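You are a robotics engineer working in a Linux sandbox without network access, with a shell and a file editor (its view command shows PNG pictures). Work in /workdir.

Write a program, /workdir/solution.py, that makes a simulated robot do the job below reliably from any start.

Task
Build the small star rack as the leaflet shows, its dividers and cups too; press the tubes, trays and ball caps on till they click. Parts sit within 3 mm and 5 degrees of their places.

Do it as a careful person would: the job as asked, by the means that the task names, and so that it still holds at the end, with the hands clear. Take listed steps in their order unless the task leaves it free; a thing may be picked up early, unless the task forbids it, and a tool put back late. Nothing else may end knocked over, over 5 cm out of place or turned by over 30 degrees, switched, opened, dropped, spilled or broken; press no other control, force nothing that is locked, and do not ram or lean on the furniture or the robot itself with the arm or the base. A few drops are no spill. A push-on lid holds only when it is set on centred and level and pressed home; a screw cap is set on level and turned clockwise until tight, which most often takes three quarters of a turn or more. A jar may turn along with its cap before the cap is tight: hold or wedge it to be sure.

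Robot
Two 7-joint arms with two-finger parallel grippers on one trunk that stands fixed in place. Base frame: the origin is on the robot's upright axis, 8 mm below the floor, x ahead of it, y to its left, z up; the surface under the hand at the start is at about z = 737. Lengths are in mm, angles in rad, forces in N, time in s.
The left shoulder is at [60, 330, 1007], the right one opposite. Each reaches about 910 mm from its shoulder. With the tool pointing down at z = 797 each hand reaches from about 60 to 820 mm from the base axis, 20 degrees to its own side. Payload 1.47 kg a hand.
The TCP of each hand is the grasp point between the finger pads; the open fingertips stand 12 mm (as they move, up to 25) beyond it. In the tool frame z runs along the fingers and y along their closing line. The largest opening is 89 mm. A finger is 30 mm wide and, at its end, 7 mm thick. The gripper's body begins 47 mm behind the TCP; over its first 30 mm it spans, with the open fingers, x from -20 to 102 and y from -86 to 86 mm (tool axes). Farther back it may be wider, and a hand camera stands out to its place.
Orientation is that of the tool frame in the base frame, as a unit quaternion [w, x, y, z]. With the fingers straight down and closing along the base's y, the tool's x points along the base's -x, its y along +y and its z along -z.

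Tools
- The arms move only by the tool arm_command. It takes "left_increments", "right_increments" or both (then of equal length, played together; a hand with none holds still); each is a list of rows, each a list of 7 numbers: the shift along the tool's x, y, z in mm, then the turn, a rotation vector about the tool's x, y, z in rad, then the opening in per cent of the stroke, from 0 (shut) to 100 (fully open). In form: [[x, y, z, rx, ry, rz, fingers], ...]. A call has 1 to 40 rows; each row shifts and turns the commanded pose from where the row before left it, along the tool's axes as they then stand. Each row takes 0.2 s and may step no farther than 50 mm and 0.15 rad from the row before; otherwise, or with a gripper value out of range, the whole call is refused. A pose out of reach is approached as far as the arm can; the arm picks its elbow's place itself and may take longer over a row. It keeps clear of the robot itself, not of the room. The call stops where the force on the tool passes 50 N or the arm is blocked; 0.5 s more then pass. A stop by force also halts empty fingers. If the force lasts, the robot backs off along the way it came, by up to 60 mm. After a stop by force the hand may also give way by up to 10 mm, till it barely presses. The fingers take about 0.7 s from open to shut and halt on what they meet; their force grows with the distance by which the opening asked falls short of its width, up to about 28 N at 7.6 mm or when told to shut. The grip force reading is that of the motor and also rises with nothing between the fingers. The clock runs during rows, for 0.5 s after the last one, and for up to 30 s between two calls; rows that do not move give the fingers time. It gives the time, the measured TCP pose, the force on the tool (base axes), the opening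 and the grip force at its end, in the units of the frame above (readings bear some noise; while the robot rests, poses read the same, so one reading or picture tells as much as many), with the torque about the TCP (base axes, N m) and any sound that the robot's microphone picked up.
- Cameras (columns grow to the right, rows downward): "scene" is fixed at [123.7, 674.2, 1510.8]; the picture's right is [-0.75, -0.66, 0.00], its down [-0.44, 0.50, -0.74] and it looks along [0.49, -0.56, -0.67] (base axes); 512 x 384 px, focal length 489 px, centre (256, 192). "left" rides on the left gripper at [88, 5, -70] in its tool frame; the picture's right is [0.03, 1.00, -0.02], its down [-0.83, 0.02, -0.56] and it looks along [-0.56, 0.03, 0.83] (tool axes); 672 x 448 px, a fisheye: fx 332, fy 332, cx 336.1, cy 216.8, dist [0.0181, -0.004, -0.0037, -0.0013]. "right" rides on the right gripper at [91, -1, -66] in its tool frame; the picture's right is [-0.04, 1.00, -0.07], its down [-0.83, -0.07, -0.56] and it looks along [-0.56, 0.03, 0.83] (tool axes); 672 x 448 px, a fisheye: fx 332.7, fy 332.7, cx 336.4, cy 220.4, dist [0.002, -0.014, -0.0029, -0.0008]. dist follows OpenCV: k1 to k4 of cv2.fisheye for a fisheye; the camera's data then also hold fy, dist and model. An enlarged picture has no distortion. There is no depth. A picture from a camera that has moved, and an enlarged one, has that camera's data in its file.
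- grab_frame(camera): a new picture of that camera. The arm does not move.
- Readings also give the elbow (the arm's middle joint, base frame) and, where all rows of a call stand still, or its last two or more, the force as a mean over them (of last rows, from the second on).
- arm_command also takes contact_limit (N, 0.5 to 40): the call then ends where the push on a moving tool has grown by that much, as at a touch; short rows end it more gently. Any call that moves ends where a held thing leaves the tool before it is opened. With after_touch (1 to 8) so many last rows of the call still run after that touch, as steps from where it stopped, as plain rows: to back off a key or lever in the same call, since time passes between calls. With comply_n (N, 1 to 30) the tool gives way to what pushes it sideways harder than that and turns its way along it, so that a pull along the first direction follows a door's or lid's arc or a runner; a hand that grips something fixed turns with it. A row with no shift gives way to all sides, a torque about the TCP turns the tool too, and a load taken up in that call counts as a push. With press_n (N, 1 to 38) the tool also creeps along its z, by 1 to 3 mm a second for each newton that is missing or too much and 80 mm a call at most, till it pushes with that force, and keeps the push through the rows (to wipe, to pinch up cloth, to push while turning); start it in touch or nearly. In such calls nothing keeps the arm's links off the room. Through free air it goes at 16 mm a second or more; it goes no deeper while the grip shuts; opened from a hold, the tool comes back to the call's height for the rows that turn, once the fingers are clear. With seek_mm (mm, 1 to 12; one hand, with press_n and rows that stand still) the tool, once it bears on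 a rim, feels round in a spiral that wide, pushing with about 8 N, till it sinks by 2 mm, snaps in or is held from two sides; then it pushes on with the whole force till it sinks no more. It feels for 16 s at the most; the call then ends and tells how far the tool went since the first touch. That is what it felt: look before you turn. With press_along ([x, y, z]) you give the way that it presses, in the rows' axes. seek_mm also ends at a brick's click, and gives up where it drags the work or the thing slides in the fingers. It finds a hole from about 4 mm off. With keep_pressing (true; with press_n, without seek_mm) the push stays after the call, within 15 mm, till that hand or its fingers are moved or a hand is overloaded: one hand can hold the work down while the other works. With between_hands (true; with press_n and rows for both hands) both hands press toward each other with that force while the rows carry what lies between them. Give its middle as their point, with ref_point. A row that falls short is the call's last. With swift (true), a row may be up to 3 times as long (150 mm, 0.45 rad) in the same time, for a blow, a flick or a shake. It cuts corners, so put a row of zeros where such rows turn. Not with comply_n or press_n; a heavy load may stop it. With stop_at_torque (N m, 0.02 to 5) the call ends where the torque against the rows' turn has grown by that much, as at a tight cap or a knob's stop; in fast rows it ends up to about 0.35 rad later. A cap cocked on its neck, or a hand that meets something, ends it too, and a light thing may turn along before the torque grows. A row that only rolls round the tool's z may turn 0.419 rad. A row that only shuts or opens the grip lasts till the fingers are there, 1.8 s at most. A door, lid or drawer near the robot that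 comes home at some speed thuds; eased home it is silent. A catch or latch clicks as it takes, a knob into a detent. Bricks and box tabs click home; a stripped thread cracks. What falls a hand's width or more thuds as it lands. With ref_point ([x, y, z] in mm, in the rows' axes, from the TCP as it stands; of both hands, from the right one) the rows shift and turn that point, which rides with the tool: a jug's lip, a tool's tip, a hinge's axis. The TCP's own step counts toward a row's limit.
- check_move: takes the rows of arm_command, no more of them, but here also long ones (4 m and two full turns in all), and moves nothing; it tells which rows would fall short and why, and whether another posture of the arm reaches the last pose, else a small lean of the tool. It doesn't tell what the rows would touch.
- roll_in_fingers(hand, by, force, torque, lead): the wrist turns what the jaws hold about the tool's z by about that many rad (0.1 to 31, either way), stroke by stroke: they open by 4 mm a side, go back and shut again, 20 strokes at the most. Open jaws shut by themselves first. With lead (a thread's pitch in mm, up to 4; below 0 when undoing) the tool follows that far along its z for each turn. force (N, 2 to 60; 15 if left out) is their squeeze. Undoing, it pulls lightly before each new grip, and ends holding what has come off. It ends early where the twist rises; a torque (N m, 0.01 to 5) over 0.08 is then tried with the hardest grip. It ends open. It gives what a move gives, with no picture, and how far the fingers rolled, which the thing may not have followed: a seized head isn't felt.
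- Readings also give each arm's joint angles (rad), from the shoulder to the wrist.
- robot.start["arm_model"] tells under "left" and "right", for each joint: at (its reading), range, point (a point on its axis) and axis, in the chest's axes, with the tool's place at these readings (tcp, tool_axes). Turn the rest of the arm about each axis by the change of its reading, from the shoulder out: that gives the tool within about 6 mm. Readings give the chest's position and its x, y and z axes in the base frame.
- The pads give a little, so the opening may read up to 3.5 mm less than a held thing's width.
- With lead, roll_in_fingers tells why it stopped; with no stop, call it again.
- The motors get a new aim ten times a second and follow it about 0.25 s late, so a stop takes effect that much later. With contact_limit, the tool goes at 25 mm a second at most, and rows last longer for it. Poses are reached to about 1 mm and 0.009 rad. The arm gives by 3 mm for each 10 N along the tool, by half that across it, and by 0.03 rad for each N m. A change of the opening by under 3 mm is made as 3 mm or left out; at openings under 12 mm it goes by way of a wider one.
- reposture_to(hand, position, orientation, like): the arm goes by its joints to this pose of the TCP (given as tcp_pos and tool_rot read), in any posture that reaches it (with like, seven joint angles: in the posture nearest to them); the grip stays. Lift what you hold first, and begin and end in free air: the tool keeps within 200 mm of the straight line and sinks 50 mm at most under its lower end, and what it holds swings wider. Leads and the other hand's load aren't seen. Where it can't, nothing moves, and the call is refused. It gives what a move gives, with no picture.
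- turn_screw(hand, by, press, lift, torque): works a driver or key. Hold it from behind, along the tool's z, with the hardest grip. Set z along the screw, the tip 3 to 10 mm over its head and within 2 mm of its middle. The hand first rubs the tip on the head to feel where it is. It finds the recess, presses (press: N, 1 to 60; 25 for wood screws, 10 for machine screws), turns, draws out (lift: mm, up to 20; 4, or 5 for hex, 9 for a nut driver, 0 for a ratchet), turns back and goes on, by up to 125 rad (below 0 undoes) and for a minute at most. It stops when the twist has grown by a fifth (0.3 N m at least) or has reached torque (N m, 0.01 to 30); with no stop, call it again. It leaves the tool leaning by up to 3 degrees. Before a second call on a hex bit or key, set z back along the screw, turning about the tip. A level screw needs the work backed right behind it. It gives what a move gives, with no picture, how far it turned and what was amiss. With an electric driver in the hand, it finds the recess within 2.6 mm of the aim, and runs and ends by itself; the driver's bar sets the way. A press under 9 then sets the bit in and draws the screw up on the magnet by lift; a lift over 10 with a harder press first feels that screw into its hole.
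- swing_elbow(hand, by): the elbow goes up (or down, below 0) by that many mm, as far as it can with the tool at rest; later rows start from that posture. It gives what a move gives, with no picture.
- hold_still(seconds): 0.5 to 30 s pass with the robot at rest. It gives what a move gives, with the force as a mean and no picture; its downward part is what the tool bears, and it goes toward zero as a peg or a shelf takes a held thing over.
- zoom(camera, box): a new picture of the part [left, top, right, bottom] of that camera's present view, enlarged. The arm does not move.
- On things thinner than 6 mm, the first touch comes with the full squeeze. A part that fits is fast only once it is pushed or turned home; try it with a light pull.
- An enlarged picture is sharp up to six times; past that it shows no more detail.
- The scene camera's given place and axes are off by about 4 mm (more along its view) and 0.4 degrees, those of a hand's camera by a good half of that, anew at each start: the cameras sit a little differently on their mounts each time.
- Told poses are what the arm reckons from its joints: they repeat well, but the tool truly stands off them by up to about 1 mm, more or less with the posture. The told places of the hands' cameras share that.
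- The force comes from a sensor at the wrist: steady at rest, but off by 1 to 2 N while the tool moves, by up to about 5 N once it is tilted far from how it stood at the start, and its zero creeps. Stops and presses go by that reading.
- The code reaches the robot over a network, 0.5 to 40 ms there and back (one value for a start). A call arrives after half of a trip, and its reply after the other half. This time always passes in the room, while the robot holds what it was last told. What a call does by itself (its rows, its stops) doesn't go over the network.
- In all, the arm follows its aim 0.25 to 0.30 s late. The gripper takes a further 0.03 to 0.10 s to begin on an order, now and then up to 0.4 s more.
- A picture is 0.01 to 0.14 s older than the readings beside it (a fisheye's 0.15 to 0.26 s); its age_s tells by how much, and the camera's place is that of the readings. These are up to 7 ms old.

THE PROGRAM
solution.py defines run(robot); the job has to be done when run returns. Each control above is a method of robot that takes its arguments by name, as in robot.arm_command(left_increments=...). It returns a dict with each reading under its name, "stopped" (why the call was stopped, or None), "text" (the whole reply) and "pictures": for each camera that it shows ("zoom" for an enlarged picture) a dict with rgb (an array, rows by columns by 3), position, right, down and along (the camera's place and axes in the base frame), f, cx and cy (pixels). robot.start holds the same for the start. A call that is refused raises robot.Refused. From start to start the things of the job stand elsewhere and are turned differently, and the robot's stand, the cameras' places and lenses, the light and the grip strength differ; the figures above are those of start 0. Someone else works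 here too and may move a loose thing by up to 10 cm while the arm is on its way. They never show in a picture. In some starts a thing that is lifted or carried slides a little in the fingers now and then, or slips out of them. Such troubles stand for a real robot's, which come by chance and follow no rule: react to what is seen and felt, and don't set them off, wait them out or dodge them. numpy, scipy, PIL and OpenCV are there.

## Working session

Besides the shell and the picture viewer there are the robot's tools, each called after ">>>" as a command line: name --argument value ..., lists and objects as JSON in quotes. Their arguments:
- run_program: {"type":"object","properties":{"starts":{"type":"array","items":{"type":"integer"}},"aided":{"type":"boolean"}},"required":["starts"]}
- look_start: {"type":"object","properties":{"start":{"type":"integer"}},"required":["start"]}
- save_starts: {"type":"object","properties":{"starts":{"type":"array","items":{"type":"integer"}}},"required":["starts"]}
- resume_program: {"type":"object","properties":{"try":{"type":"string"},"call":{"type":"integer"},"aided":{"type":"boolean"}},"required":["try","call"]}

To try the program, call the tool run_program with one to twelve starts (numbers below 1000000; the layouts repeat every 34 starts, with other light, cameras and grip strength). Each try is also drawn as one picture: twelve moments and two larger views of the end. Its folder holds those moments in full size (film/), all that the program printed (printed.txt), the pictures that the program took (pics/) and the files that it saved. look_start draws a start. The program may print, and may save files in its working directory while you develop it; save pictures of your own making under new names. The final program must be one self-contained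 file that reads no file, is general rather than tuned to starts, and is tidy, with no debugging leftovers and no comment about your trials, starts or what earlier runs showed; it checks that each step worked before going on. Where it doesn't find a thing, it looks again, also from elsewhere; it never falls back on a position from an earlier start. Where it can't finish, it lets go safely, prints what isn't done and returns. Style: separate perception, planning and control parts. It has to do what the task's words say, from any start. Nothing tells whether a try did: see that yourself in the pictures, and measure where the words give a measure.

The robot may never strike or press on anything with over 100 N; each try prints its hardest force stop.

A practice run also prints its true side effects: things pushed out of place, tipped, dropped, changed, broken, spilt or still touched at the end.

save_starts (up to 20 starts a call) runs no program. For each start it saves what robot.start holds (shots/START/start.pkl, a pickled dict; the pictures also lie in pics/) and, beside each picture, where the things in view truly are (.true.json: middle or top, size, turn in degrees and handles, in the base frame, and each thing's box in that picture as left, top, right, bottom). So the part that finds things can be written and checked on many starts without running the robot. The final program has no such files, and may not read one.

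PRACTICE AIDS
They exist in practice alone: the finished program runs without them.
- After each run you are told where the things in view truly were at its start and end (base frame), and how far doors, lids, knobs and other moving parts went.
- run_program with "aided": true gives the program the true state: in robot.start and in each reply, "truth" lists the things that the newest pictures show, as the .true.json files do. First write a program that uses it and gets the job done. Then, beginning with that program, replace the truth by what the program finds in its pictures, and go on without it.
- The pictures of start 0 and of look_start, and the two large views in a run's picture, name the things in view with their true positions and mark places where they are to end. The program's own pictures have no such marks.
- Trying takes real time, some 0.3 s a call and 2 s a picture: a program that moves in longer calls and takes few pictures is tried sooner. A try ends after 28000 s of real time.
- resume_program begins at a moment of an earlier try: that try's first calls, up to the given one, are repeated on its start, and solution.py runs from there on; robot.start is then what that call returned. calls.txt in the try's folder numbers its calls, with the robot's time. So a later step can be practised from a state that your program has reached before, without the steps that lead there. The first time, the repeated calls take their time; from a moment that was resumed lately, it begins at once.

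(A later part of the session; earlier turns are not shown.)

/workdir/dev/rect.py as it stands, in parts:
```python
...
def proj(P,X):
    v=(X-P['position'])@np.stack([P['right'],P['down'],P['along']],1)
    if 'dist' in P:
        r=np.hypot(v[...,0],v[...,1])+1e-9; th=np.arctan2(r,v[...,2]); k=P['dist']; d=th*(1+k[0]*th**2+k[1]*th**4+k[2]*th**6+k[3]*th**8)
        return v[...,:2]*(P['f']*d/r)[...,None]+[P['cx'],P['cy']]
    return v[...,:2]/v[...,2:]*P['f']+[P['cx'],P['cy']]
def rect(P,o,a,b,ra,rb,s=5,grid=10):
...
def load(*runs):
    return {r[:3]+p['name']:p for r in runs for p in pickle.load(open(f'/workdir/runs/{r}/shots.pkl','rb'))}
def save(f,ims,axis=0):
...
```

View /workdir/tmp/a.png

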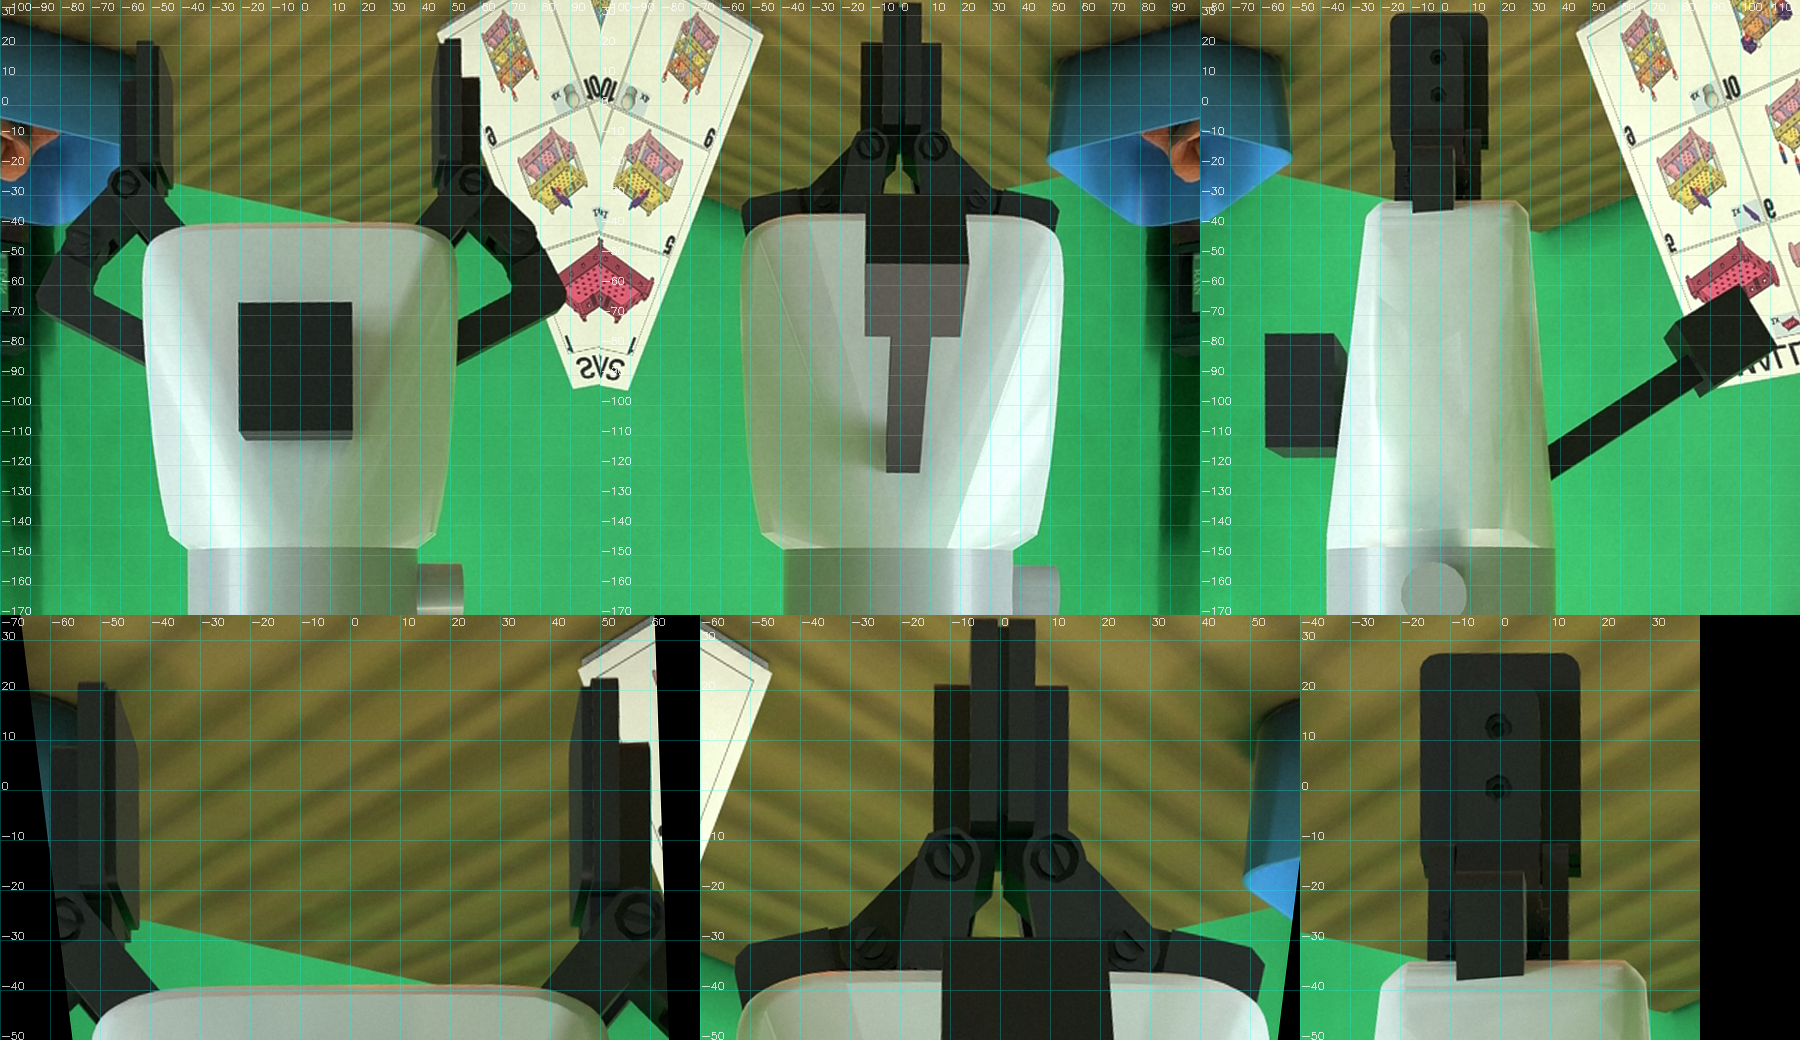

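```bash
cd /workdir
mkdir -p src; cat > src/10_geometry.py <<'E'
import itertools
import math

import cv2
import numpy as np
from scipy import ndimage
from scipy.spatial.transform import Rotation

# ======================================================================================
# GEOMETRY: poses are 4x4 matrices, lengths are in mm, angles in rad
# ======================================================================================

X, Y, Z = np.eye(3)
DEG = math.pi / 180


def pose(place=(0, 0, 0), axes=None):
    result = np.eye(4)
    result[:3, 3] = place
    if axes is not None:
        result[:3, :3] = axes
    return result


def turn(vector):
    """Rotation matrix of a rotation vector."""
    return cv2.Rodrigues(np.array(vector, float))[0]


def turn_of(axes):
    """Rotation vector of a rotation matrix."""
    return Rotation.from_matrix(axes[:3, :3]).as_rotvec()


def level_pose(x, y, z, yaw=0.0):
    return pose((x, y, z), turn(Z * yaw))


def inverse(t):
    return pose(-t[:3, :3].T @ t[:3, 3], t[:3, :3].T)


def apply(t, points):
    return np.asarray(points, float) @ t[:3, :3].T + t[:3, 3]


def shifted(t, shift):
    return pose(t[:3, 3] + shift, t[:3, :3])


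def length(vectors):
    return np.sqrt(np.sum(np.square(vectors), axis=-1))


def unit(vectors):
    vectors = np.asarray(vectors, float)
    return vectors / np.maximum(length(vectors), 1e-9)[..., None]


def angle_between(a, b):
    return math.atan2(length(np.cross(a, b)), float(np.dot(a, b)))


def swing(a, b):
    """The smallest rotation that takes direction a to direction b."""
    axis = np.cross(a, b)
    if length(axis) < 1e-9:
        axis = np.cross(a, X if abs(a[0]) < 0.9 else Y)
    return turn(unit(axis) * angle_between(a, b))


def yaw_of(t):
    return math.atan2(t[1, 0], t[0, 0])


def tilt_of(t):
    return angle_between(t[:3, 2], Z)


def wrap(angle, period=2 * math.pi):
    return (angle + period / 2) % period - period / 2


def between(a, b, share):
    """The pose that lies a share of the way from a to b."""
    return pose(a[:3, 3] + share * (b[:3, 3] - a[:3, 3]), a[:3, :3] @ turn(share * turn_of(a[:3, :3].T @ b[:3, :3])))


def gap_between(a, b):
    """Distance and angle between two poses."""
    return float(length(a[:3, 3] - b[:3, 3])), float(length(turn_of(a[:3, :3].T @ b[:3, :3])))


def grid(*ranges):
    return np.stack(np.meshgrid(*ranges, indexing="ij"), -1).reshape(-1, len(ranges))


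def steps(reach, step):
    """Evenly spaced values from -reach to reach, with 0 among them."""
    count = math.ceil(reach / step - 1e-9)
    return np.linspace(-reach, reach, 2 * count + 1)


class Shape:
    """Solids (boxes, rods and balls) for hiding and clearance, and edges for fitting to pictures."""

    def __init__(self):
        self.frames = np.zeros((0, 4, 4))
        self.halves = np.zeros((0, 3))
        self.rounds = np.zeros((0, 3), bool)
        self.points = np.zeros((0, 3))
        self.tangents = np.zeros((0, 3))
        self.flanks = []
        self.domes = []

    def solid(self, centre, half, round_axes=(0, 0, 0), axes=None):
        self.frames = np.concatenate([self.frames, [pose(centre, axes)]])
        self.halves = np.vstack([self.halves, half])
        self.rounds = np.vstack([self.rounds, np.array(round_axes, bool)])
        return self

    def box(self, xs, ys, zs):
        spans = np.array([xs, ys, zs], float)
        return self.solid(spans.mean(1), np.abs(spans[:, 1] - spans[:, 0]) / 2)

    def rod(self, x, y, zs, radius, outlined=True):
        if outlined:
            self.flanks.append((np.array([x, y, zs[0]], float), np.array([x, y, zs[1]], float), radius))
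        return self.solid((x, y, np.mean(zs)), (radius, radius, abs(zs[1] - zs[0]) / 2), (1, 1, 0))

    def ball(self, centre, radius):
        self.domes.append((np.array(centre, float), radius))
        return self.solid(centre, [radius] * 3, (1, 1, 1))

    def edge(self, corners, closed=False, spacing=1.0):
        corners = np.array(corners, float)
        ends = np.roll(corners, -1, 0) if closed else corners[1:]
        for a, b in zip(corners, ends):
            count = max(1, round(length(b - a) / spacing))
            shares = (np.arange(count) + 0.5) / count
            self.points = np.vstack([self.points, a + shares[:, None] * (b - a)])
            self.tangents = np.vstack([self.tangents, np.tile(unit(b - a), (count, 1))])
        return self

    def ring(self, x, y, z, radius, count=40):
        angles = np.arange(count) * 2 * math.pi / count
        outward = np.outer(np.cos(angles), X) + np.outer(np.sin(angles), Y)
        self.points = np.vstack([self.points, (x, y, z) + radius * outward])
        self.tangents = np.vstack([self.tangents, np.cross(Z, outward)])
        return self

    def add(self, other, at):
        self.frames = np.concatenate([self.frames, at @ other.frames])
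        self.halves = np.vstack([self.halves, other.halves])
        self.rounds = np.vstack([self.rounds, other.rounds])
        self.points = np.vstack([self.points, apply(at, other.points)])
        self.tangents = np.vstack([self.tangents, other.tangents @ at[:3, :3].T])
        self.flanks += [(apply(at, a), apply(at, b), radius) for a, b, radius in other.flanks]
        self.domes += [(apply(at, centre), radius) for centre, radius in other.domes]
        return self

    def _local(self, points):
        """Points in the frame of each solid: solids by points by 3."""
        return (points[None] - self.frames[:, None, :3, 3]) @ self.frames[:, :3, :3]

    def distance(self, points):
        """Signed distance of each point from the nearest solid."""
        if not len(self.frames):
            return np.full(len(points), np.inf)
        local = self._local(points)
        rounds = self.rounds[:, None]
        radial = length(local * rounds)[..., None] - self.halves[:, None, :1]
        excess = np.where(rounds, np.where(X > 0, radial, -np.inf), np.abs(local) - self.halves[:, None])
        return (length(np.maximum(excess, 0)) + np.minimum(excess.max(-1), 0)).min(0)

    def hides(self, points, eye, grow=-0.12):
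        """Whether a solid, grown by that much, lies between each point and the eye."""
        if not len(self.frames):
            return np.zeros(len(points), bool)
        start = self._local(points)
        way = self._local(eye[None]) - start
        way[np.abs(way) < 1e-9] = 1e-9
        halves = np.maximum(self.halves[:, None] + grow, 0.01)
        near, far = (-halves - start) / way, (halves - start) / way
        enter, leave = np.minimum(near, far).max(-1), np.maximum(near, far).min(-1)
        start, way = start * self.rounds[:, None], way * self.rounds[:, None]
        a, b = (way * way).sum(-1) + 1e-12, (start * way).sum(-1)
        square = b * b - a * ((start * start).sum(-1) - halves[..., 0] ** 2)
        root = np.sqrt(np.maximum(square, 0))
        enter, leave = np.maximum(enter, (-b - root) / a), np.minimum(leave, (-b + root) / a)
        return ((square > 0) & (np.maximum(enter, 0) < np.minimum(leave, 1))).any(0)

    def outline(self, eye):
        """Points and tangents of all edges, with the contours of round solids as seen from the eye."""
        points, tangents = [self.points], [self.tangents]
        for a, b, radius in self.flanks:
            axis = unit(b - a)
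            across = eye - a - axis * np.dot(eye - a, axis)
            ratio = radius / max(length(across), 1e-9)
            if ratio < 0.9:
                count = max(2, round(length(b - a)))
                line = a + np.outer((np.arange(count) + 0.5) / count, b - a) + radius * ratio * unit(across)
                side = radius * math.sqrt(1 - ratio ** 2) * np.cross(axis, unit(across))
                points += [line + side, line - side]
                tangents.append(np.tile(axis, (2 * count, 1)))
        for centre, radius in self.domes:
            ratio = min(radius / length(eye - centre), 0.9)
            rim = Shape().ring(0, 0, radius * ratio, radius * math.sqrt(1 - ratio ** 2), 64)
            axes = swing(Z, unit(eye - centre))
            points.append(centre + rim.points @ axes.T)
            tangents.append(rim.tangents @ axes.T)
        return np.vstack(points), np.vstack(tangents)

    def skin(self, spacing):
        """Points spread over the surface of every solid."""
        points = []
        for frame, half, rounds in zip(self.frames, self.halves, self.rounds):
            local = grid(*[np.linspace(-1, 1, max(2 + r, math.ceil(2 * h / spacing) + 1)) for h, r in zip(half, rounds)])
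            local = local[np.abs(local).max(1) > 0.999]
            if rounds.any():
                local[:, rounds] = unit(local[:, rounds]) * np.abs(local[:, rounds]).max(1)[:, None]
            points.append(apply(frame, local * half))
        return np.vstack(points)


E
cat > src/30_fitting.py <<'E'
# ======================================================================================
# PERCEPTION: pictures, and the fitting of a shape's edges to them
# ======================================================================================

class View:
    """One picture with its camera; blockers are shapes in the base frame that may hide things in it."""

    def __init__(self, picture, correction=None):
        self.rgb = np.asarray(picture["rgb"])
        axes = np.stack([picture["right"], picture["down"], picture["along"]], 1)
        self.told = pose(picture["position"], Rotation.from_matrix(axes).as_matrix())
        self.camera = self.told if correction is None else self.told @ correction
        self.focal = np.array([picture["f"], picture.get("fy", picture["f"])], float)
        self.centre = np.array([picture["cx"], picture["cy"]], float) - 0.5
        self.lens = np.array(picture["dist"], float) if picture.get("model") == "fisheye" else None
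        self.size = np.array(self.rgb.shape[1::-1])
        self.blockers = Shape()
        self.tones = cv2.GaussianBlur(np.sqrt(self.rgb.astype(np.float32) + 8), (0, 0), 0.7)
        self._field = None

    @property
    def eye(self):
        return self.camera[:3, 3]

    def _stretch(self, angle):
        square = angle * angle
        return 1 + square * (self.lens[0] + square * (self.lens[1] + square * (self.lens[2] + square * self.lens[3])))

    def project(self, points):
        local = (points - self.eye) @ self.camera[:3, :3]
        if self.lens is None:
            return local[..., :2] / np.maximum(local[..., 2:], 1e-3) * self.focal + self.centre
        radius = np.maximum(length(local[..., :2]), 1e-9)
        angle = np.arctan2(radius, local[..., 2])
        scale = angle * self._stretch(np.minimum(angle, 1.2)) / radius
        return local[..., :2] * scale[..., None] * self.focal + self.centre

    def rays(self, pixels):
        flat = (np.asarray(pixels, float) - self.centre) / self.focal
        depth = np.ones(flat.shape[:-1])
        if self.lens is not None:
            angle = radius = np.maximum(length(flat), 1e-9)
            for _ in range(4):
                angle = radius / self._stretch(angle)
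            depth = radius / np.tan(angle)
        return unit(np.concatenate([flat, depth[..., None]], -1)) @ self.camera[:3, :3].T

    def holds(self, pixels, margin=2):
        inside = ((pixels >= margin) & (pixels <= self.size - 1 - margin)).all(-1)
        if self.lens is not None:
            inside &= length((pixels - self.centre) / self.focal) < 1.0
        return inside

    def shows(self, points):
        """Whether each point is in the picture and not behind a blocker."""
        return self.holds(self.project(points)) & ~self.blockers.hides(points, self.eye, 1.0)

    def scale(self, point):
        """Pixels per mm at a point."""
        return float(self.focal[0] / max(length(point - self.eye), 1.0))

    def slopes(self, points):
        """How the pixel of each point moves with the point: points by 2 by 3."""
        return np.stack([self.project(points + 0.05 * a) - self.project(points - 0.05 * a) for a in (X, Y, Z)], -1) * 10

    def field(self):
        """Edge direction at each pixel as a complex number of twice the angle, saturating at length 1."""
        if self._field is None:
            across, down = (cv2.Sobel(self.tones, cv2.CV_32F, 1 - k, k, scale=0.125) for k in (0, 1))
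            xx, yy, xy = (across * across).sum(-1), (down * down).sum(-1), (across * down).sum(-1)
            self._field = np.stack([xx - yy, 2 * xy], -1) / (xx + yy + 0.25 ** 2)[..., None]
        return self._field


def sample(image, pixels, mode=cv2.INTER_LINEAR):
    """Image values at an array of pixels of any shape."""
    flat = np.ascontiguousarray(pixels, np.float32).reshape(-1, 2)
    padded = np.zeros((len(flat) // 1024 + 1, 1024, 2), np.float32)
    padded.reshape(-1, 2)[:len(flat)] = flat
    values = cv2.remap(image, padded, None, mode, borderMode=cv2.BORDER_REPLICATE)
    return values.reshape(-1, *image.shape[2:])[:len(flat)].reshape(pixels.shape[:-1] + image.shape[2:])


def visible_edges(shape, at, view, most):
    """Up to so many edge points of a shape that a view shows, with their tangents, in the shape's frame."""
    eye = apply(inverse(at), view.eye)
    points, tangents = shape.outline(eye)
    facing = length(np.cross(unit(points - eye), tangents)) > 0.3
    chosen = np.flatnonzero(view.holds(view.project(apply(at, points)), 5) & facing)
    chosen = np.random.default_rng(0).permutation(chosen)[:2 * most]
    chosen = chosen[~shape.hides(points[chosen], eye)]
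    chosen = chosen[~view.blockers.hides(apply(at, points[chosen]), view.eye, 1.0)][:most]
    return points[chosen], tangents[chosen]


def edge_geometry(view, points, tangents):
    """Pixels of edge points, their normals in the picture, and the points' slopes."""
    slopes = view.slopes(points)
    along = unit((slopes @ tangents[..., None])[..., 0])
    return view.project(points), along[:, ::-1] * (1, -1), slopes


def find_edges(view, pixels, normals, reach):
    """Offset along each normal to the likeliest edge within reach (px), and how clear that edge is (0 to 1)."""
    offsets = np.arange(-math.ceil(2 * reach) - 2, math.ceil(2 * reach) + 3) * 0.5
    line = pixels[:, None] + offsets[:, None] * normals[:, None]
    aside = (normals[:, ::-1] * (1, -1))[:, None]
    profile = sum(sample(view.tones, line + k * aside, cv2.INTER_CUBIC) for k in (-1, 0, 1)) / 3
    strength = length(profile[:, 2:] - profile[:, :-2])
    before, middle, after = strength[:, :-2], strength[:, 1:-1], strength[:, 2:]
    offsets = offsets[2:-2]
    merit = np.sqrt(middle) * np.exp(-(offsets / reach) ** 2) * ((middle >= before) & (middle > after))
    rows, best = np.arange(len(pixels)), merit.argmax(1)
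    before, middle, after = before[rows, best], middle[rows, best], after[rows, best]
    fine = 0.25 * (before - after) / np.minimum(before - 2 * middle + after, -1e-6)
    clear = middle ** 2 / (middle ** 2 + 0.25 ** 2) * (merit[rows, best] > 0)
    return offsets[best] + np.clip(fine, -0.25, 0.25), clear


class Freedom:
    """The ways a pose may be wrong: shifts along and turns about the axes of a frame, with their likely sizes."""

    def __init__(self, frame, shifts, turns):
        self.frame = frame
        self.sizes = np.maximum(np.r_[shifts, np.multiply(turns, DEG)], 1e-6)

    def motion(self, change):
        return self.frame @ pose(change[:3], turn(change[3:])) @ inverse(self.frame)

    def slopes(self, points):
        """How points move with each of the six changes: points by 3 by 6."""
        axes = self.frame[:3, :3]
        turns = np.stack([np.cross(axis, points - self.frame[:3, 3]) for axis in axes.T], -1)
        return np.concatenate([np.broadcast_to(axes, turns.shape), turns], -1)


class Fit:
    """A fitted pose; support is the share of the visible edge points that lie on an edge of the pictures."""

    def __init__(self, at, support=0.0, count=0):
        self.at, self.support, self.count = at, support, count


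def search_pose(shape, at, views, frame, shifts, turns, step=1.0):
    """The best of a grid of poses around a guess; shifts (mm) and turns (degrees) give the grid's reach."""
    freedom = Freedom(frame, shifts, turns)
    seen = [(view, *visible_edges(shape, at, view, 300)) for view in views]
    seen = [(view, apply(at, points), tangents @ at[:3, :3].T) for view, points, tangents in seen if len(points) > 5]
    if not seen:
        return at
    levers = np.sqrt(np.mean(np.sum(freedom.slopes(np.vstack([s[1] for s in seen])) ** 2, 1), 0))
    reaches = np.r_[shifts, np.multiply(turns, DEG)]
    changes = grid(*[steps(reach, step / max(lever, 1e-3)) for reach, lever in zip(reaches, levers)])
    score = np.zeros(len(changes))
    for view, points, tangents in seen:
        pixels, normals, slopes = edge_geometry(view, points, tangents)
        moves = (slopes @ freedom.slopes(points)).reshape(-1, 6).astype(np.float32)
        field = cv2.GaussianBlur(view.field(), (0, 0), max(0.5, 0.45 * step * view.scale(points.mean(0))))
        wanted = np.stack([normals[:, 0] ** 2 - normals[:, 1] ** 2, 2 * normals[:, 0] * normals[:, 1]], -1).astype(np.float32)
        for first in range(0, len(changes), 4000):
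            batch = changes[first:first + 4000].astype(np.float32)
            moved = (batch @ moves.T).reshape(len(batch), -1, 2) + pixels.astype(np.float32)
            score[first:first + 4000] += sample(field, moved).reshape(len(batch), -1) @ wanted.ravel()
    score *= 1 - 0.03 * np.sum((changes / freedom.sizes) ** 2, 1)
    return freedom.motion(changes[score.argmax()]) @ at


def edge_terms(view, points, tangents, reach):
    """For edge points in the base frame: offsets (px) to the picture's edges, their weights, and their slopes."""
    pixels, normals, slopes = edge_geometry(view, points, tangents)
    reach = max(1.5, reach * view.scale(points.mean(0)))
    offsets, clear = find_edges(view, pixels, normals, reach)
    return offsets, clear / (1 + (offsets / (0.4 * reach)) ** 2), (normals[:, None] @ slopes)[:, 0]


def edge_support(shape, at, views, most=500):
    """A Fit that tells how much of the shape's outline the views confirm at this pose."""
    votes = []
    for view in views:
        points, tangents = visible_edges(shape, at, view, most)
        if len(points):
            points = apply(at, points)
            pixels, normals, _ = edge_geometry(view, points, tangents @ at[:3, :3].T)
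            reach = max(1.0, 0.35 * view.scale(points.mean(0)))
            offsets, clear = find_edges(view, pixels, normals, 1.5 * reach)
            votes += list(clear * (np.abs(offsets) < reach))
    return Fit(at, float(np.mean(votes)) if votes else 0.0, len(votes))


def refine_pose(shape, at, views, freedom, prior=None, reaches=(1.5, 1.0, 0.6, 0.4), most=700):
    """Fits a shape's edges to the views, from a pose that is right to about the first reach (mm)."""
    prior = at if prior is None else prior
    offset = inverse(freedom.frame) @ at @ inverse(prior) @ freedom.frame
    change = np.r_[offset[:3, 3], turn_of(offset)]
    for reach in reaches:
        seen = [(view, *visible_edges(shape, at, view, most)) for view in views]
        for _ in range(2):
            normal = np.diag(freedom.sizes ** -2.0)
            pull = -normal @ change
            for view, points, tangents in seen:
                if len(points) > 3:
                    points = apply(at, points)
                    offsets, weights, slopes = edge_terms(view, points, tangents @ at[:3, :3].T, reach)
                    rows = (slopes[:, None] @ freedom.slopes(points))[:, 0]
                    normal = normal + rows.T @ (rows * weights[:, None])
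                    pull = pull + rows.T @ (weights * offsets)
            change = change + np.linalg.solve(normal, pull)
            at = freedom.motion(change) @ prior
    return edge_support(shape, at, views)


E
cat > dev/dv.py <<'E'
"""dev helper: loads src parts into one namespace"""
import glob,pickle,json,sys,time,os
for _f in sorted(glob.glob('/workdir/src/*.py')): exec(compile(open(_f).read(),_f,'exec'))
np.set_printoptions(precision=2,suppress=True,linewidth=170)
def load(*runs):
    return {r[:3]+p['name']:p for r in runs for p in pickle.load(open(f'/workdir/runs/{r}/shots.pkl','rb'))}
def save(f,ims,cols=None):
    cols=cols or len(ims); h=max(i.shape[0] for i in ims); w=max(i.shape[1] for i in ims)
    M=np.zeros((h*((len(ims)+cols-1)//cols),w*cols,3),np.uint8)
    for k,i in enumerate(ims): M[k//cols*h:k//cols*h+i.shape[0],k%cols*w:k%cols*w+i.shape[1]]=i if i.ndim==3 else i[...,None]
    cv2.imwrite(f if f[0]=='/' else '/workdir/tmp/'+f,M[...,::-1])
def overlay(view,items,s=1,crop=None,most=1500):
    im=cv2.resize(view.rgb,None,fx=s,fy=s,interpolation=cv2.INTER_CUBIC); allp=[]
    for k,(sh,at) in enumerate(items):
        p,t=visible_edges(sh,at,view,most)
        if len(p)==0: continue
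        u=(view.project(apply(at,p))+0.5)*s-0.5; allp.append(u)
        for q in np.round(u).astype(int): im[q[1],q[0]]=[(0,255,255),(255,255,255),(0,255,0)][0]
    if crop and allp:
        u=np.vstack(allp); lo=np.maximum(u.min(0)-crop,0).astype(int); hi=(u.max(0)+crop).astype(int); im=im[lo[1]:hi[1],lo[0]:hi[0]]
    return im
def fitdims(make,P,free,obs,iters=8,reaches=None,percam=(0.3,0.03),handeye=True,posesig=None,verbose=True):
    """obs: list of dict(at=pose, views=[View]); fits the dims, the poses, a common hand-eye change and small per-view changes"""
    P=dict(P); reaches=reaches or [2,1.5,1,1,0.7,0.5,0.4,0.4,0.3,0.3]
    views=[v for o in obs for v in o['views']]; nv=len(views); nd=len(free); no=len(obs); n=nd+6*no+6+6*nv
    HE=np.zeros(6); PV=np.zeros((nv,6)); base=[v.camera.copy() for v in views]; P0=dict(P)
    for reach in reaches:
        sh=make(P); alt=[make({**P,k:P[k]+1e-4}) for k in free]
        N=np.zeros((n,n)); g=np.zeros(n); res=[]; j=0
        for io,o in enumerate(obs):
            at=o['at']
            for v in o['views']:
                eye=apply(inverse(at),v.eye); p,t=sh.outline(eye)
                ok=v.holds(v.project(apply(at,p)),6)&(length(np.cross(unit(p-eye),t))>0.3); idx=np.flatnonzero(ok); idx=idx[~sh.hides(p[idx],eye)]; idx=idx[~v.blockers.hides(apply(at,p[idx]),v.eye,1.0)]
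                if len(idx)>5:
                    W=apply(at,p[idx]); off,w,sl=edge_terms(v,W,t[idx]@at[:3,:3].T,reach)
                    J=np.zeros((len(idx),n))
                    for k,a in enumerate(alt):
                        q=a.outline(eye)[0]
                        if len(q)==len(p): J[:,k]=(sl*((q[idx]-p[idx])@at[:3,:3].T)).sum(1)*1e4
                    J[:,nd+6*io:nd+6*io+6]=(sl[:,None]@Freedom(at,[1]*3,[1]*3).slopes(W))[:,0]
                    c=-(sl[:,None]@Freedom(v.camera,[1]*3,[1]*3).slopes(W))[:,0]
                    J[:,nd+6*no:nd+6*no+6]=c; J[:,nd+6*no+6+6*j:nd+6*no+12+6*j]=c
                    w=w*0.2; N+=J.T@(J*w[:,None]); g+=J.T@(w*off); res.append(np.sqrt((w*off**2).sum()/w.sum()))
                j+=1
        sig=np.r_[[3]*nd,np.tile(posesig if posesig is not None else [5,5,5,.05,.05,.1],no),([2]*3+[.005]*3) if handeye else [1e-4]*3+[1e-6]*3,np.tile([percam[0]]*3+[percam[1]*DEG]*3,nv)]
        cur=np.r_[[P[k]-P0[k] for k in free],np.zeros(6*no),HE,PV.ravel()]
        N+=np.diag(sig**-2.); g-=cur/sig**2; d=np.linalg.solve(N,g)
        for k,name in enumerate(free): P[name]+=d[k]
        for io,o in enumerate(obs): e=d[nd+6*io:nd+6*io+6]; o['at']=o['at']@pose(e[:3],turn(e[3:]))
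        HE+=d[nd+6*no:nd+6*no+6]; PV+=d[nd+6*no+6:].reshape(-1,6)
        for v,b,e in zip(views,base,PV): v.camera=b@pose(HE[:3]+e[:3],turn(HE[3:]+e[3:]))
    sd=np.sqrt(np.diag(np.linalg.inv(N)))
    if verbose:
        print('rms',np.round(res,2)); print(' '.join('%s=%.2f(%.2f)'%(k,P[k],s) for k,s in zip(free,sd)))
        print('handeye',HE[:3],HE[3:]/DEG,'perview rms',np.sqrt((PV[:,:3]**2).mean(0)),np.sqrt((PV[:,3:]**2).mean(0))/DEG)
        for o in obs: print('pose',o['at'][:3,3],turn_of(o['at'])/DEG)
    return P,pose(HE[:3],turn(HE[3:])),PV
E
cat > dev/dims_tray.py <<'E'
from dv import *
def star(c,u,v,R,r):
    return [np.array(c)+(R if k%2==0 else r)*(np.sin(k*np.pi/5)*u+np.cos(k*np.pi/5)*v) for k in range(10)]
def make(P):
    g=lambda k:P[k]; s=Shape(); a,b=g('a'),g('b'); z0,z1,zf,zt=g('z0'),g('z1'),g('zf'),g('zt')
    s.box((-a,a),(-b,b),(z0,zf))
    for sx,sy in itertools.product((-1,1),(-1,1)):
        x,y=sx*a,sy*b
        s.rod(x,y,(g('pz0'),g('pz1')),g('R')).rod(x,y,(g('pz1'),zt-g('ch')),g('r')).rod(x,y,(g('ch'),g('pz0')),g('r2'))
        s.rod(x,y,(0,zt),g('rt'),False)
        s.ring(x,y,g('pz0'),g('R')).ring(x,y,g('pz1'),g('R')).ring(x,y,zt,g('rt')).ring(x,y,zt-g('ch'),g('r')).ring(x,y,g('ch'),g('r2'))
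    for q in (-1,1):
        s.box((-a,a),(q*g('bi'),q*g('bo')),(z0,z1)).box((q*g('ai'),q*g('ao')),(-b,b),(z0,z1))
        for y,z in ((g('bi'),z1),(g('bo'),z1),(g('bo'),z0),(g('bi'),zf)): s.edge([(-80,q*y,z),(80,q*y,z)])
        for x,z in ((g('ai'),z1),(g('ao'),z1),(g('ao'),z0),(g('ai'),zf)): s.edge([(q*x,-52,z),(q*x,52,z)])
        for y in (g('bi'),g('bo')):
            for k in (-1.5,-.5,.5,1.5): s.edge(star((k*g('wp'),q*y,g('wz')),X,Z,g('wR'),g('wr')),True,1.3)
        for x in (g('ai'),g('ao')):
            for k in (-1,0,1): s.edge(star((q*x,k*g('wq'),g('wz')),Y,Z,g('wR'),g('wr')),True,1.3)
        for x in (-40,0,40):
            s.box((x-5,x+5),(q*53.5,q*58),(zf,44))
    for j in range(6):
        for i in range(7-j%2): s.edge(star(((i-3+j%2/2)*g('fp')+g('fx'),(j-2.5)*g('fq')+g('fy'),zf),X,Y,g('fR'),g('fr')),True,1.3)
    return s
P=dict(a=88,b=60,z0=11,z1=49,zf=15,zt=60,pz0=11,pz1=49,R=8,r=5,r2=5,rt=3.8,ch=1.2,bi=58.5,bo=61.5,ai=86.5,ao=89.5,wp=40,wz=31.5,wR=7,wr=2.8,wq=34.5,fp=20,fq=17.4,fx=0,fy=0,fR=4.5,fr=1.9)
S=load('004_start0','005_start0')
V=[View(p) for k,p in S.items() if 'tray' in k]
at=level_pose(632,-16,745,99*DEG); sh=make(P)
for v in V:
    a2=search_pose(sh,at,[v],pose(apply(at,(0,0,30))),(4,4,4),(0,0,1),1.0); f=refine_pose(sh,a2,[v],Freedom(pose(apply(at,(0,0,30))),[3]*3,[.2,.2,1]))
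    print(f.at[:3,3],f.support); v.est=f.at
# common start: hand-eye from the single-view poses
from scipy.optimize import least_squares
def res(x):
    o=level_pose(*x[6:10]); C=pose(x[:3],turn(x[3:6]))
    return np.r_[np.concatenate([(apply(v.told@C@inverse(v.told)@v.est,[(0,0,30)])-apply(o,[(0,0,30)])).ravel() for v in V]),x[:3]/5,x[3:6]/.01,(x[9]-np.mean([yaw_of(v.est) for v in V]))*100]
x=least_squares(res,np.r_[np.zeros(6),632,-16,745,99*DEG]).x; print(x)
for v in V: v.camera=v.told@pose(x[:3],turn(x[3:6]))
obs=[dict(at=level_pose(*x[6:]),views=V)]
P,HE,PV=fitdims(make,P,[k for k in P if k not in('a','zt')],obs,reaches=[1.5,1.2,1,1,.8,.7,.5,.4,.4,.3,.3],percam=(0.5,0.05))
print(PV[:,:3].T)
C=pose(x[:3],turn(x[3:6]))@HE; print('total',C[:3,3],turn_of(C)/DEG); pickle.dump(C,open('/workdir/tmp/he0_left.pkl','wb'))
sh=make(P); save('a.png',[overlay(V[i],[(sh,obs[0]['at'])],most=4000) for i in (1,4,7,12)],2)
E
cd dev; time python3 dims_tray.py
```

```text
[630.25 -12.61 743.79] 0.6396051049232483
[634.57 -15.03 741.83] 0.6877938508987427
[631.25 -12.83 746.13] 0.8054627776145935
[631.18 -13.18 746.87] 0.938990592956543
[632.19 -14.02 746.06] 0.5763802528381348
[633.28 -13.33 745.46] 0.7039307355880737
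[633.02 -14.17 746.48] 0.717934787273407
[637.04 -17.32 739.89] 0.6423168778419495
[633.32 -13.64 747.53] 0.8724063038825989
[633.32 -13.53 747.15] 0.9726850390434265
[633.56 -13.78 746.3 ] 0.7175219058990479
[630.19 -13.07 746.66] 0.6883054375648499
[631.81 -12.41 746.11] 0.6863948702812195
[629.15 -15.   745.64] 0.7061264514923096
[633.09 -17.06 745.26] 0.7407153248786926
[632.92 -16.67 745.35] 0.662500262260437
[633.98 -14.63 746.31] 0.729096531867981
[ -1.71   0.88  -0.79  -0.    -0.     0.   632.11 -15.41 746.61   1.72]
rms [0.52 0.26 0.24 0.24 0.22 0.19 0.2  0.31 0.2  0.23 0.19 0.22 0.22 0.2  0.23 0.23 0.22]
b=60.00(0.02) z0=11.84(0.08) z1=47.95(0.05) zf=15.95(0.05) pz0=11.94(0.16) pz1=47.92(0.07) R=7.98(0.02) r=4.98(0.02) r2=5.04(0.07) rt=3.48(0.02) ch=1.57(0.06) bi=58.45(0.02) bo=61.56(0.02) ai=86.45(0.02) ao=89.53(0.02) wp=39.99(0.03) wz=31.98(0.06) wR=7.74(0.12) wr=3.34(0.05) wq=32.98(0.06) fp=20.00(0.01) fq=17.50(0.01) fx=0.01(0.02) fy=0.01(0.02) fR=5.20(0.06) fr=1.97(0.02)
handeye [ 0.53 -0.9   1.51] [-0.09 -0.11 -0.06] perview rms [0.34 0.25 0.29] [0.02 0.04 0.08]
pose [631.88 -15.19 746.11] [ 0.16 -0.   98.48]
[[-0.    0.28 -0.04 -0.04  0.78 -0.16  0.24  0.01 -0.21 -0.28 -0.27 -0.28 -0.47 -0.58  0.29  0.26  0.49]
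 [ 0.08 -0.32  0.13  0.23 -0.26  0.09 -0.42 -0.   -0.04 -0.14 -0.09 -0.2  -0.24  0.13  0.61  0.38  0.01]
 [-0.07  0.55 -0.   -0.06  0.64 -0.39 -0.11 -0.14 -0.2  -0.05 -0.13  0.49  0.15 -0.38 -0.16 -0.1   0.06]]
total [-1.18 -0.02  0.73] [-0.11 -0.19  0.14]
real	0m18.190s
user	0m28.440s
sys	0m0.708s
```

View /workdir/tmp/a.png

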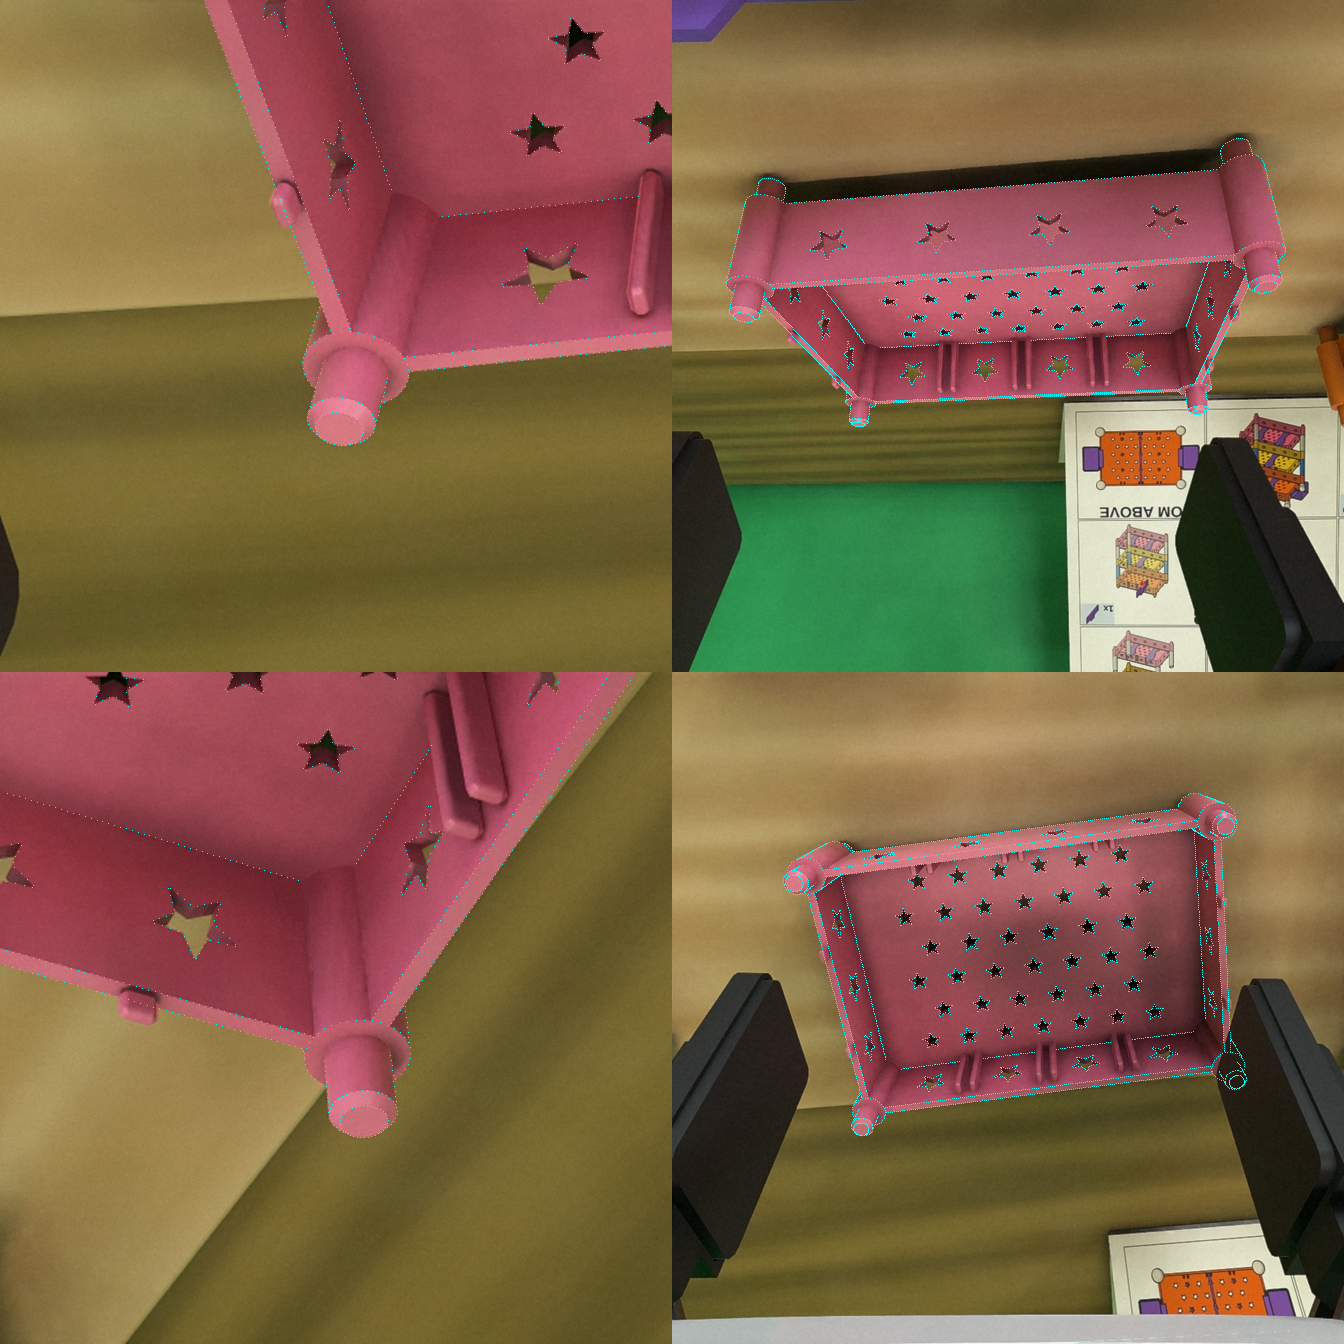

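```bash
cd /workdir/dev; cat > dims2.py <<'E'
from dv import *
C=pickle.load(open('/workdir/tmp/he0_left.pkl','rb'))
S=load('004_start0','005_start0','006_start0'); Z0=746.1
def views(key): return [View(p,C) for k,p in S.items() if key in k and p['hand']=='left']
def start(sh,at,V,c):
    fr=pose(apply(at,c)); return search_pose(sh,at,V,fr,(4,4,1),(0,0,2),0.7)
ims=[]
# cap
def cap(P):
    s=Shape().rod(0,0,(0,P['h']),P['r']).ball((0,0,P['c']),P['R']).ring(0,0,0,P['r']); return s
P=dict(h=12,r=8,c=18,R=10)
obs=[]
for key in ('capa','capb'):
    V=views(key); A=np.zeros((3,3));b=np.zeros(3)
    for v in V: d=v.rays([335.5,335.5]); M=np.eye(3)-np.outer(d,d); A+=M; b+=M@v.eye
    x=np.linalg.solve(A,b); at=pose((x[0],x[1],Z0)); at=search_pose(cap(P),at,V,at,(7,7,2),(0,0,0),0.7); obs.append(dict(at=at,views=V))
P,_,_=fitdims(cap,P,['r','c','R'],obs,handeye=False,posesig=[3,3,1,.001,.001,.001]); ims+=[overlay(obs[0]['views'][i],[(cap(P),obs[0]['at'])]) for i in (2,4)]
def tube(P):
    s=Shape().rod(0,0,(0,70),P['R']).ring(0,0,0,P['R']).ring(0,0,70,P['R']).ring(0,0,70,P['rc']).ring(0,0,70-P['ch'],P['ri']); s.halves[0,2]=33; s.frames[0,2,3]=33; return s
P=dict(R=8,rc=6.3,ri=5.2,ch=1.2); V=views('tube'); at=start(tube(P),pose((453,251,Z0)),V,(0,0,35)); obs=[dict(at=at,views=V)]
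P,_,_=fitdims(tube,P,list(P),obs,handeye=False,posesig=[3,3,1,.001,.001,.001],reaches=[.6,.6,.5,.4,.3,.3]); ims+=[overlay(V[1],[(tube(P),obs[0]['at'])])]
def div(P):
    s=Shape(); t=P['t']; c=[(P['b'],0),(P['w'],P['cz']),(P['w'],P['h']),(P['a0'],P['h']),(P['a1'],P['H'])]; c=c+[(-y,z) for y,z in c[::-1]]
    for q in (-1,1): s.edge([(q*t,y,z) for y,z in c],True,1.3)
    for y,z in c: s.edge([(-t,y,z),(t,y,z)],spacing=1.1)
    return s.box((-t,t),(-56,56),(0,P['h'])).box((-t,t),(-P['a1'],P['a1']),(0,P['H']))
P=dict(t=1.5,b=56,w=58,cz=2,h=31,a0=20,a1=15,H=43); V=views('div'); obs=[]
for x,y,a in ((446,55,-179),(411,37,-155)):
    obs.append(dict(at=start(div(P),level_pose(x,y,Z0,a*DEG),V,(0,0,20)),views=V if not obs else views('div')))
P,_,_=fitdims(div,P,list(P),obs,handeye=False,posesig=[3,3,1,.001,.001,.05],reaches=[1.5,1.5,1,1,.6,.6,.5,.4,.3,.3]); ims+=[overlay(V[1],[(div(P),o['at']) for o in obs[:1]])]
from rect import rect
for k,(n,ax) in enumerate([('cup3',1),('cup1',0)]):
    pass
R=turn(Z*56*DEG); o=np.array([410,310,Z0])
def fix(p):
    v=View(p,C); return dict(p,position=v.eye,right=v.camera[:3,0],down=v.camera[:3,1],along=v.camera[:3,2])
ims2=[rect(fix(S['005cup3']),o+[0,0,46],R[:,0],R[:,1],(-35,35),(-35,35),9,5),rect(fix(S['005cup1']),o+[0,0,46],R[:,0],R[:,1],(-35,35),(-35,35),9,5),rect(fix(S['005cup2']),o+R@[0,-20,0],R[:,0],R[:,2],(-35,35),(-10,60),9,5),rect(fix(S['005cup1']),o+R@[-23,0,0],R[:,1],R[:,2],(-35,35),(-10,60),9,5)]
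save('a.png',ims+ims2,4)
E
time python3 dims2.py
```

```text
rms [0.43 0.44 0.5  0.48 0.48 0.46 0.41 0.41 0.47 0.65 0.53 0.47 0.39 0.4 ]
r=8.35(0.02) c=17.47(0.06) R=10.48(0.01)
handeye [-0. -0.  0.] [ 0. -0. -0.] perview rms [0.2  0.12 0.06] [0.01 0.01 0.  ]
pose [401.67 188.34 745.92] [0.03 0.02 0.  ]
pose [398.59 139.7  745.95] [-0.    0.01 -0.  ]
rms [0.41 0.46 0.34]
R=7.96(0.02) rc=6.11(0.04) ri=5.30(0.03) ch=0.81(0.06)
handeye [-0.  0.  0.] [-0. -0. -0.] perview rms [0.13 0.08 0.08] [0.01 0.01 0.  ]
pose [452.51 250.83 746.18] [0.04 0.1  0.  ]
rms [0.24 0.24 0.25 0.21 0.22 0.31 0.19 0.21]
t=1.57(0.01) b=57.02(0.20) w=57.88(0.05) cz=2.29(0.50) h=29.99(0.07) a0=20.02(0.07) a1=15.06(0.06) H=43.02(0.08)
handeye [-0. -0.  0.] [ 0. -0. -0.] perview rms [0.21 0.24 0.03] [0.01 0.01 0.01]
pose [446.35  55.22 746.  ] [  -0.02    0.1  -178.69]
pose [410.53  37.8  746.06] [  -0.06    0.13 -154.65]
real	0m2.162s
user	0m3.533s
sys	0m0.295s
```

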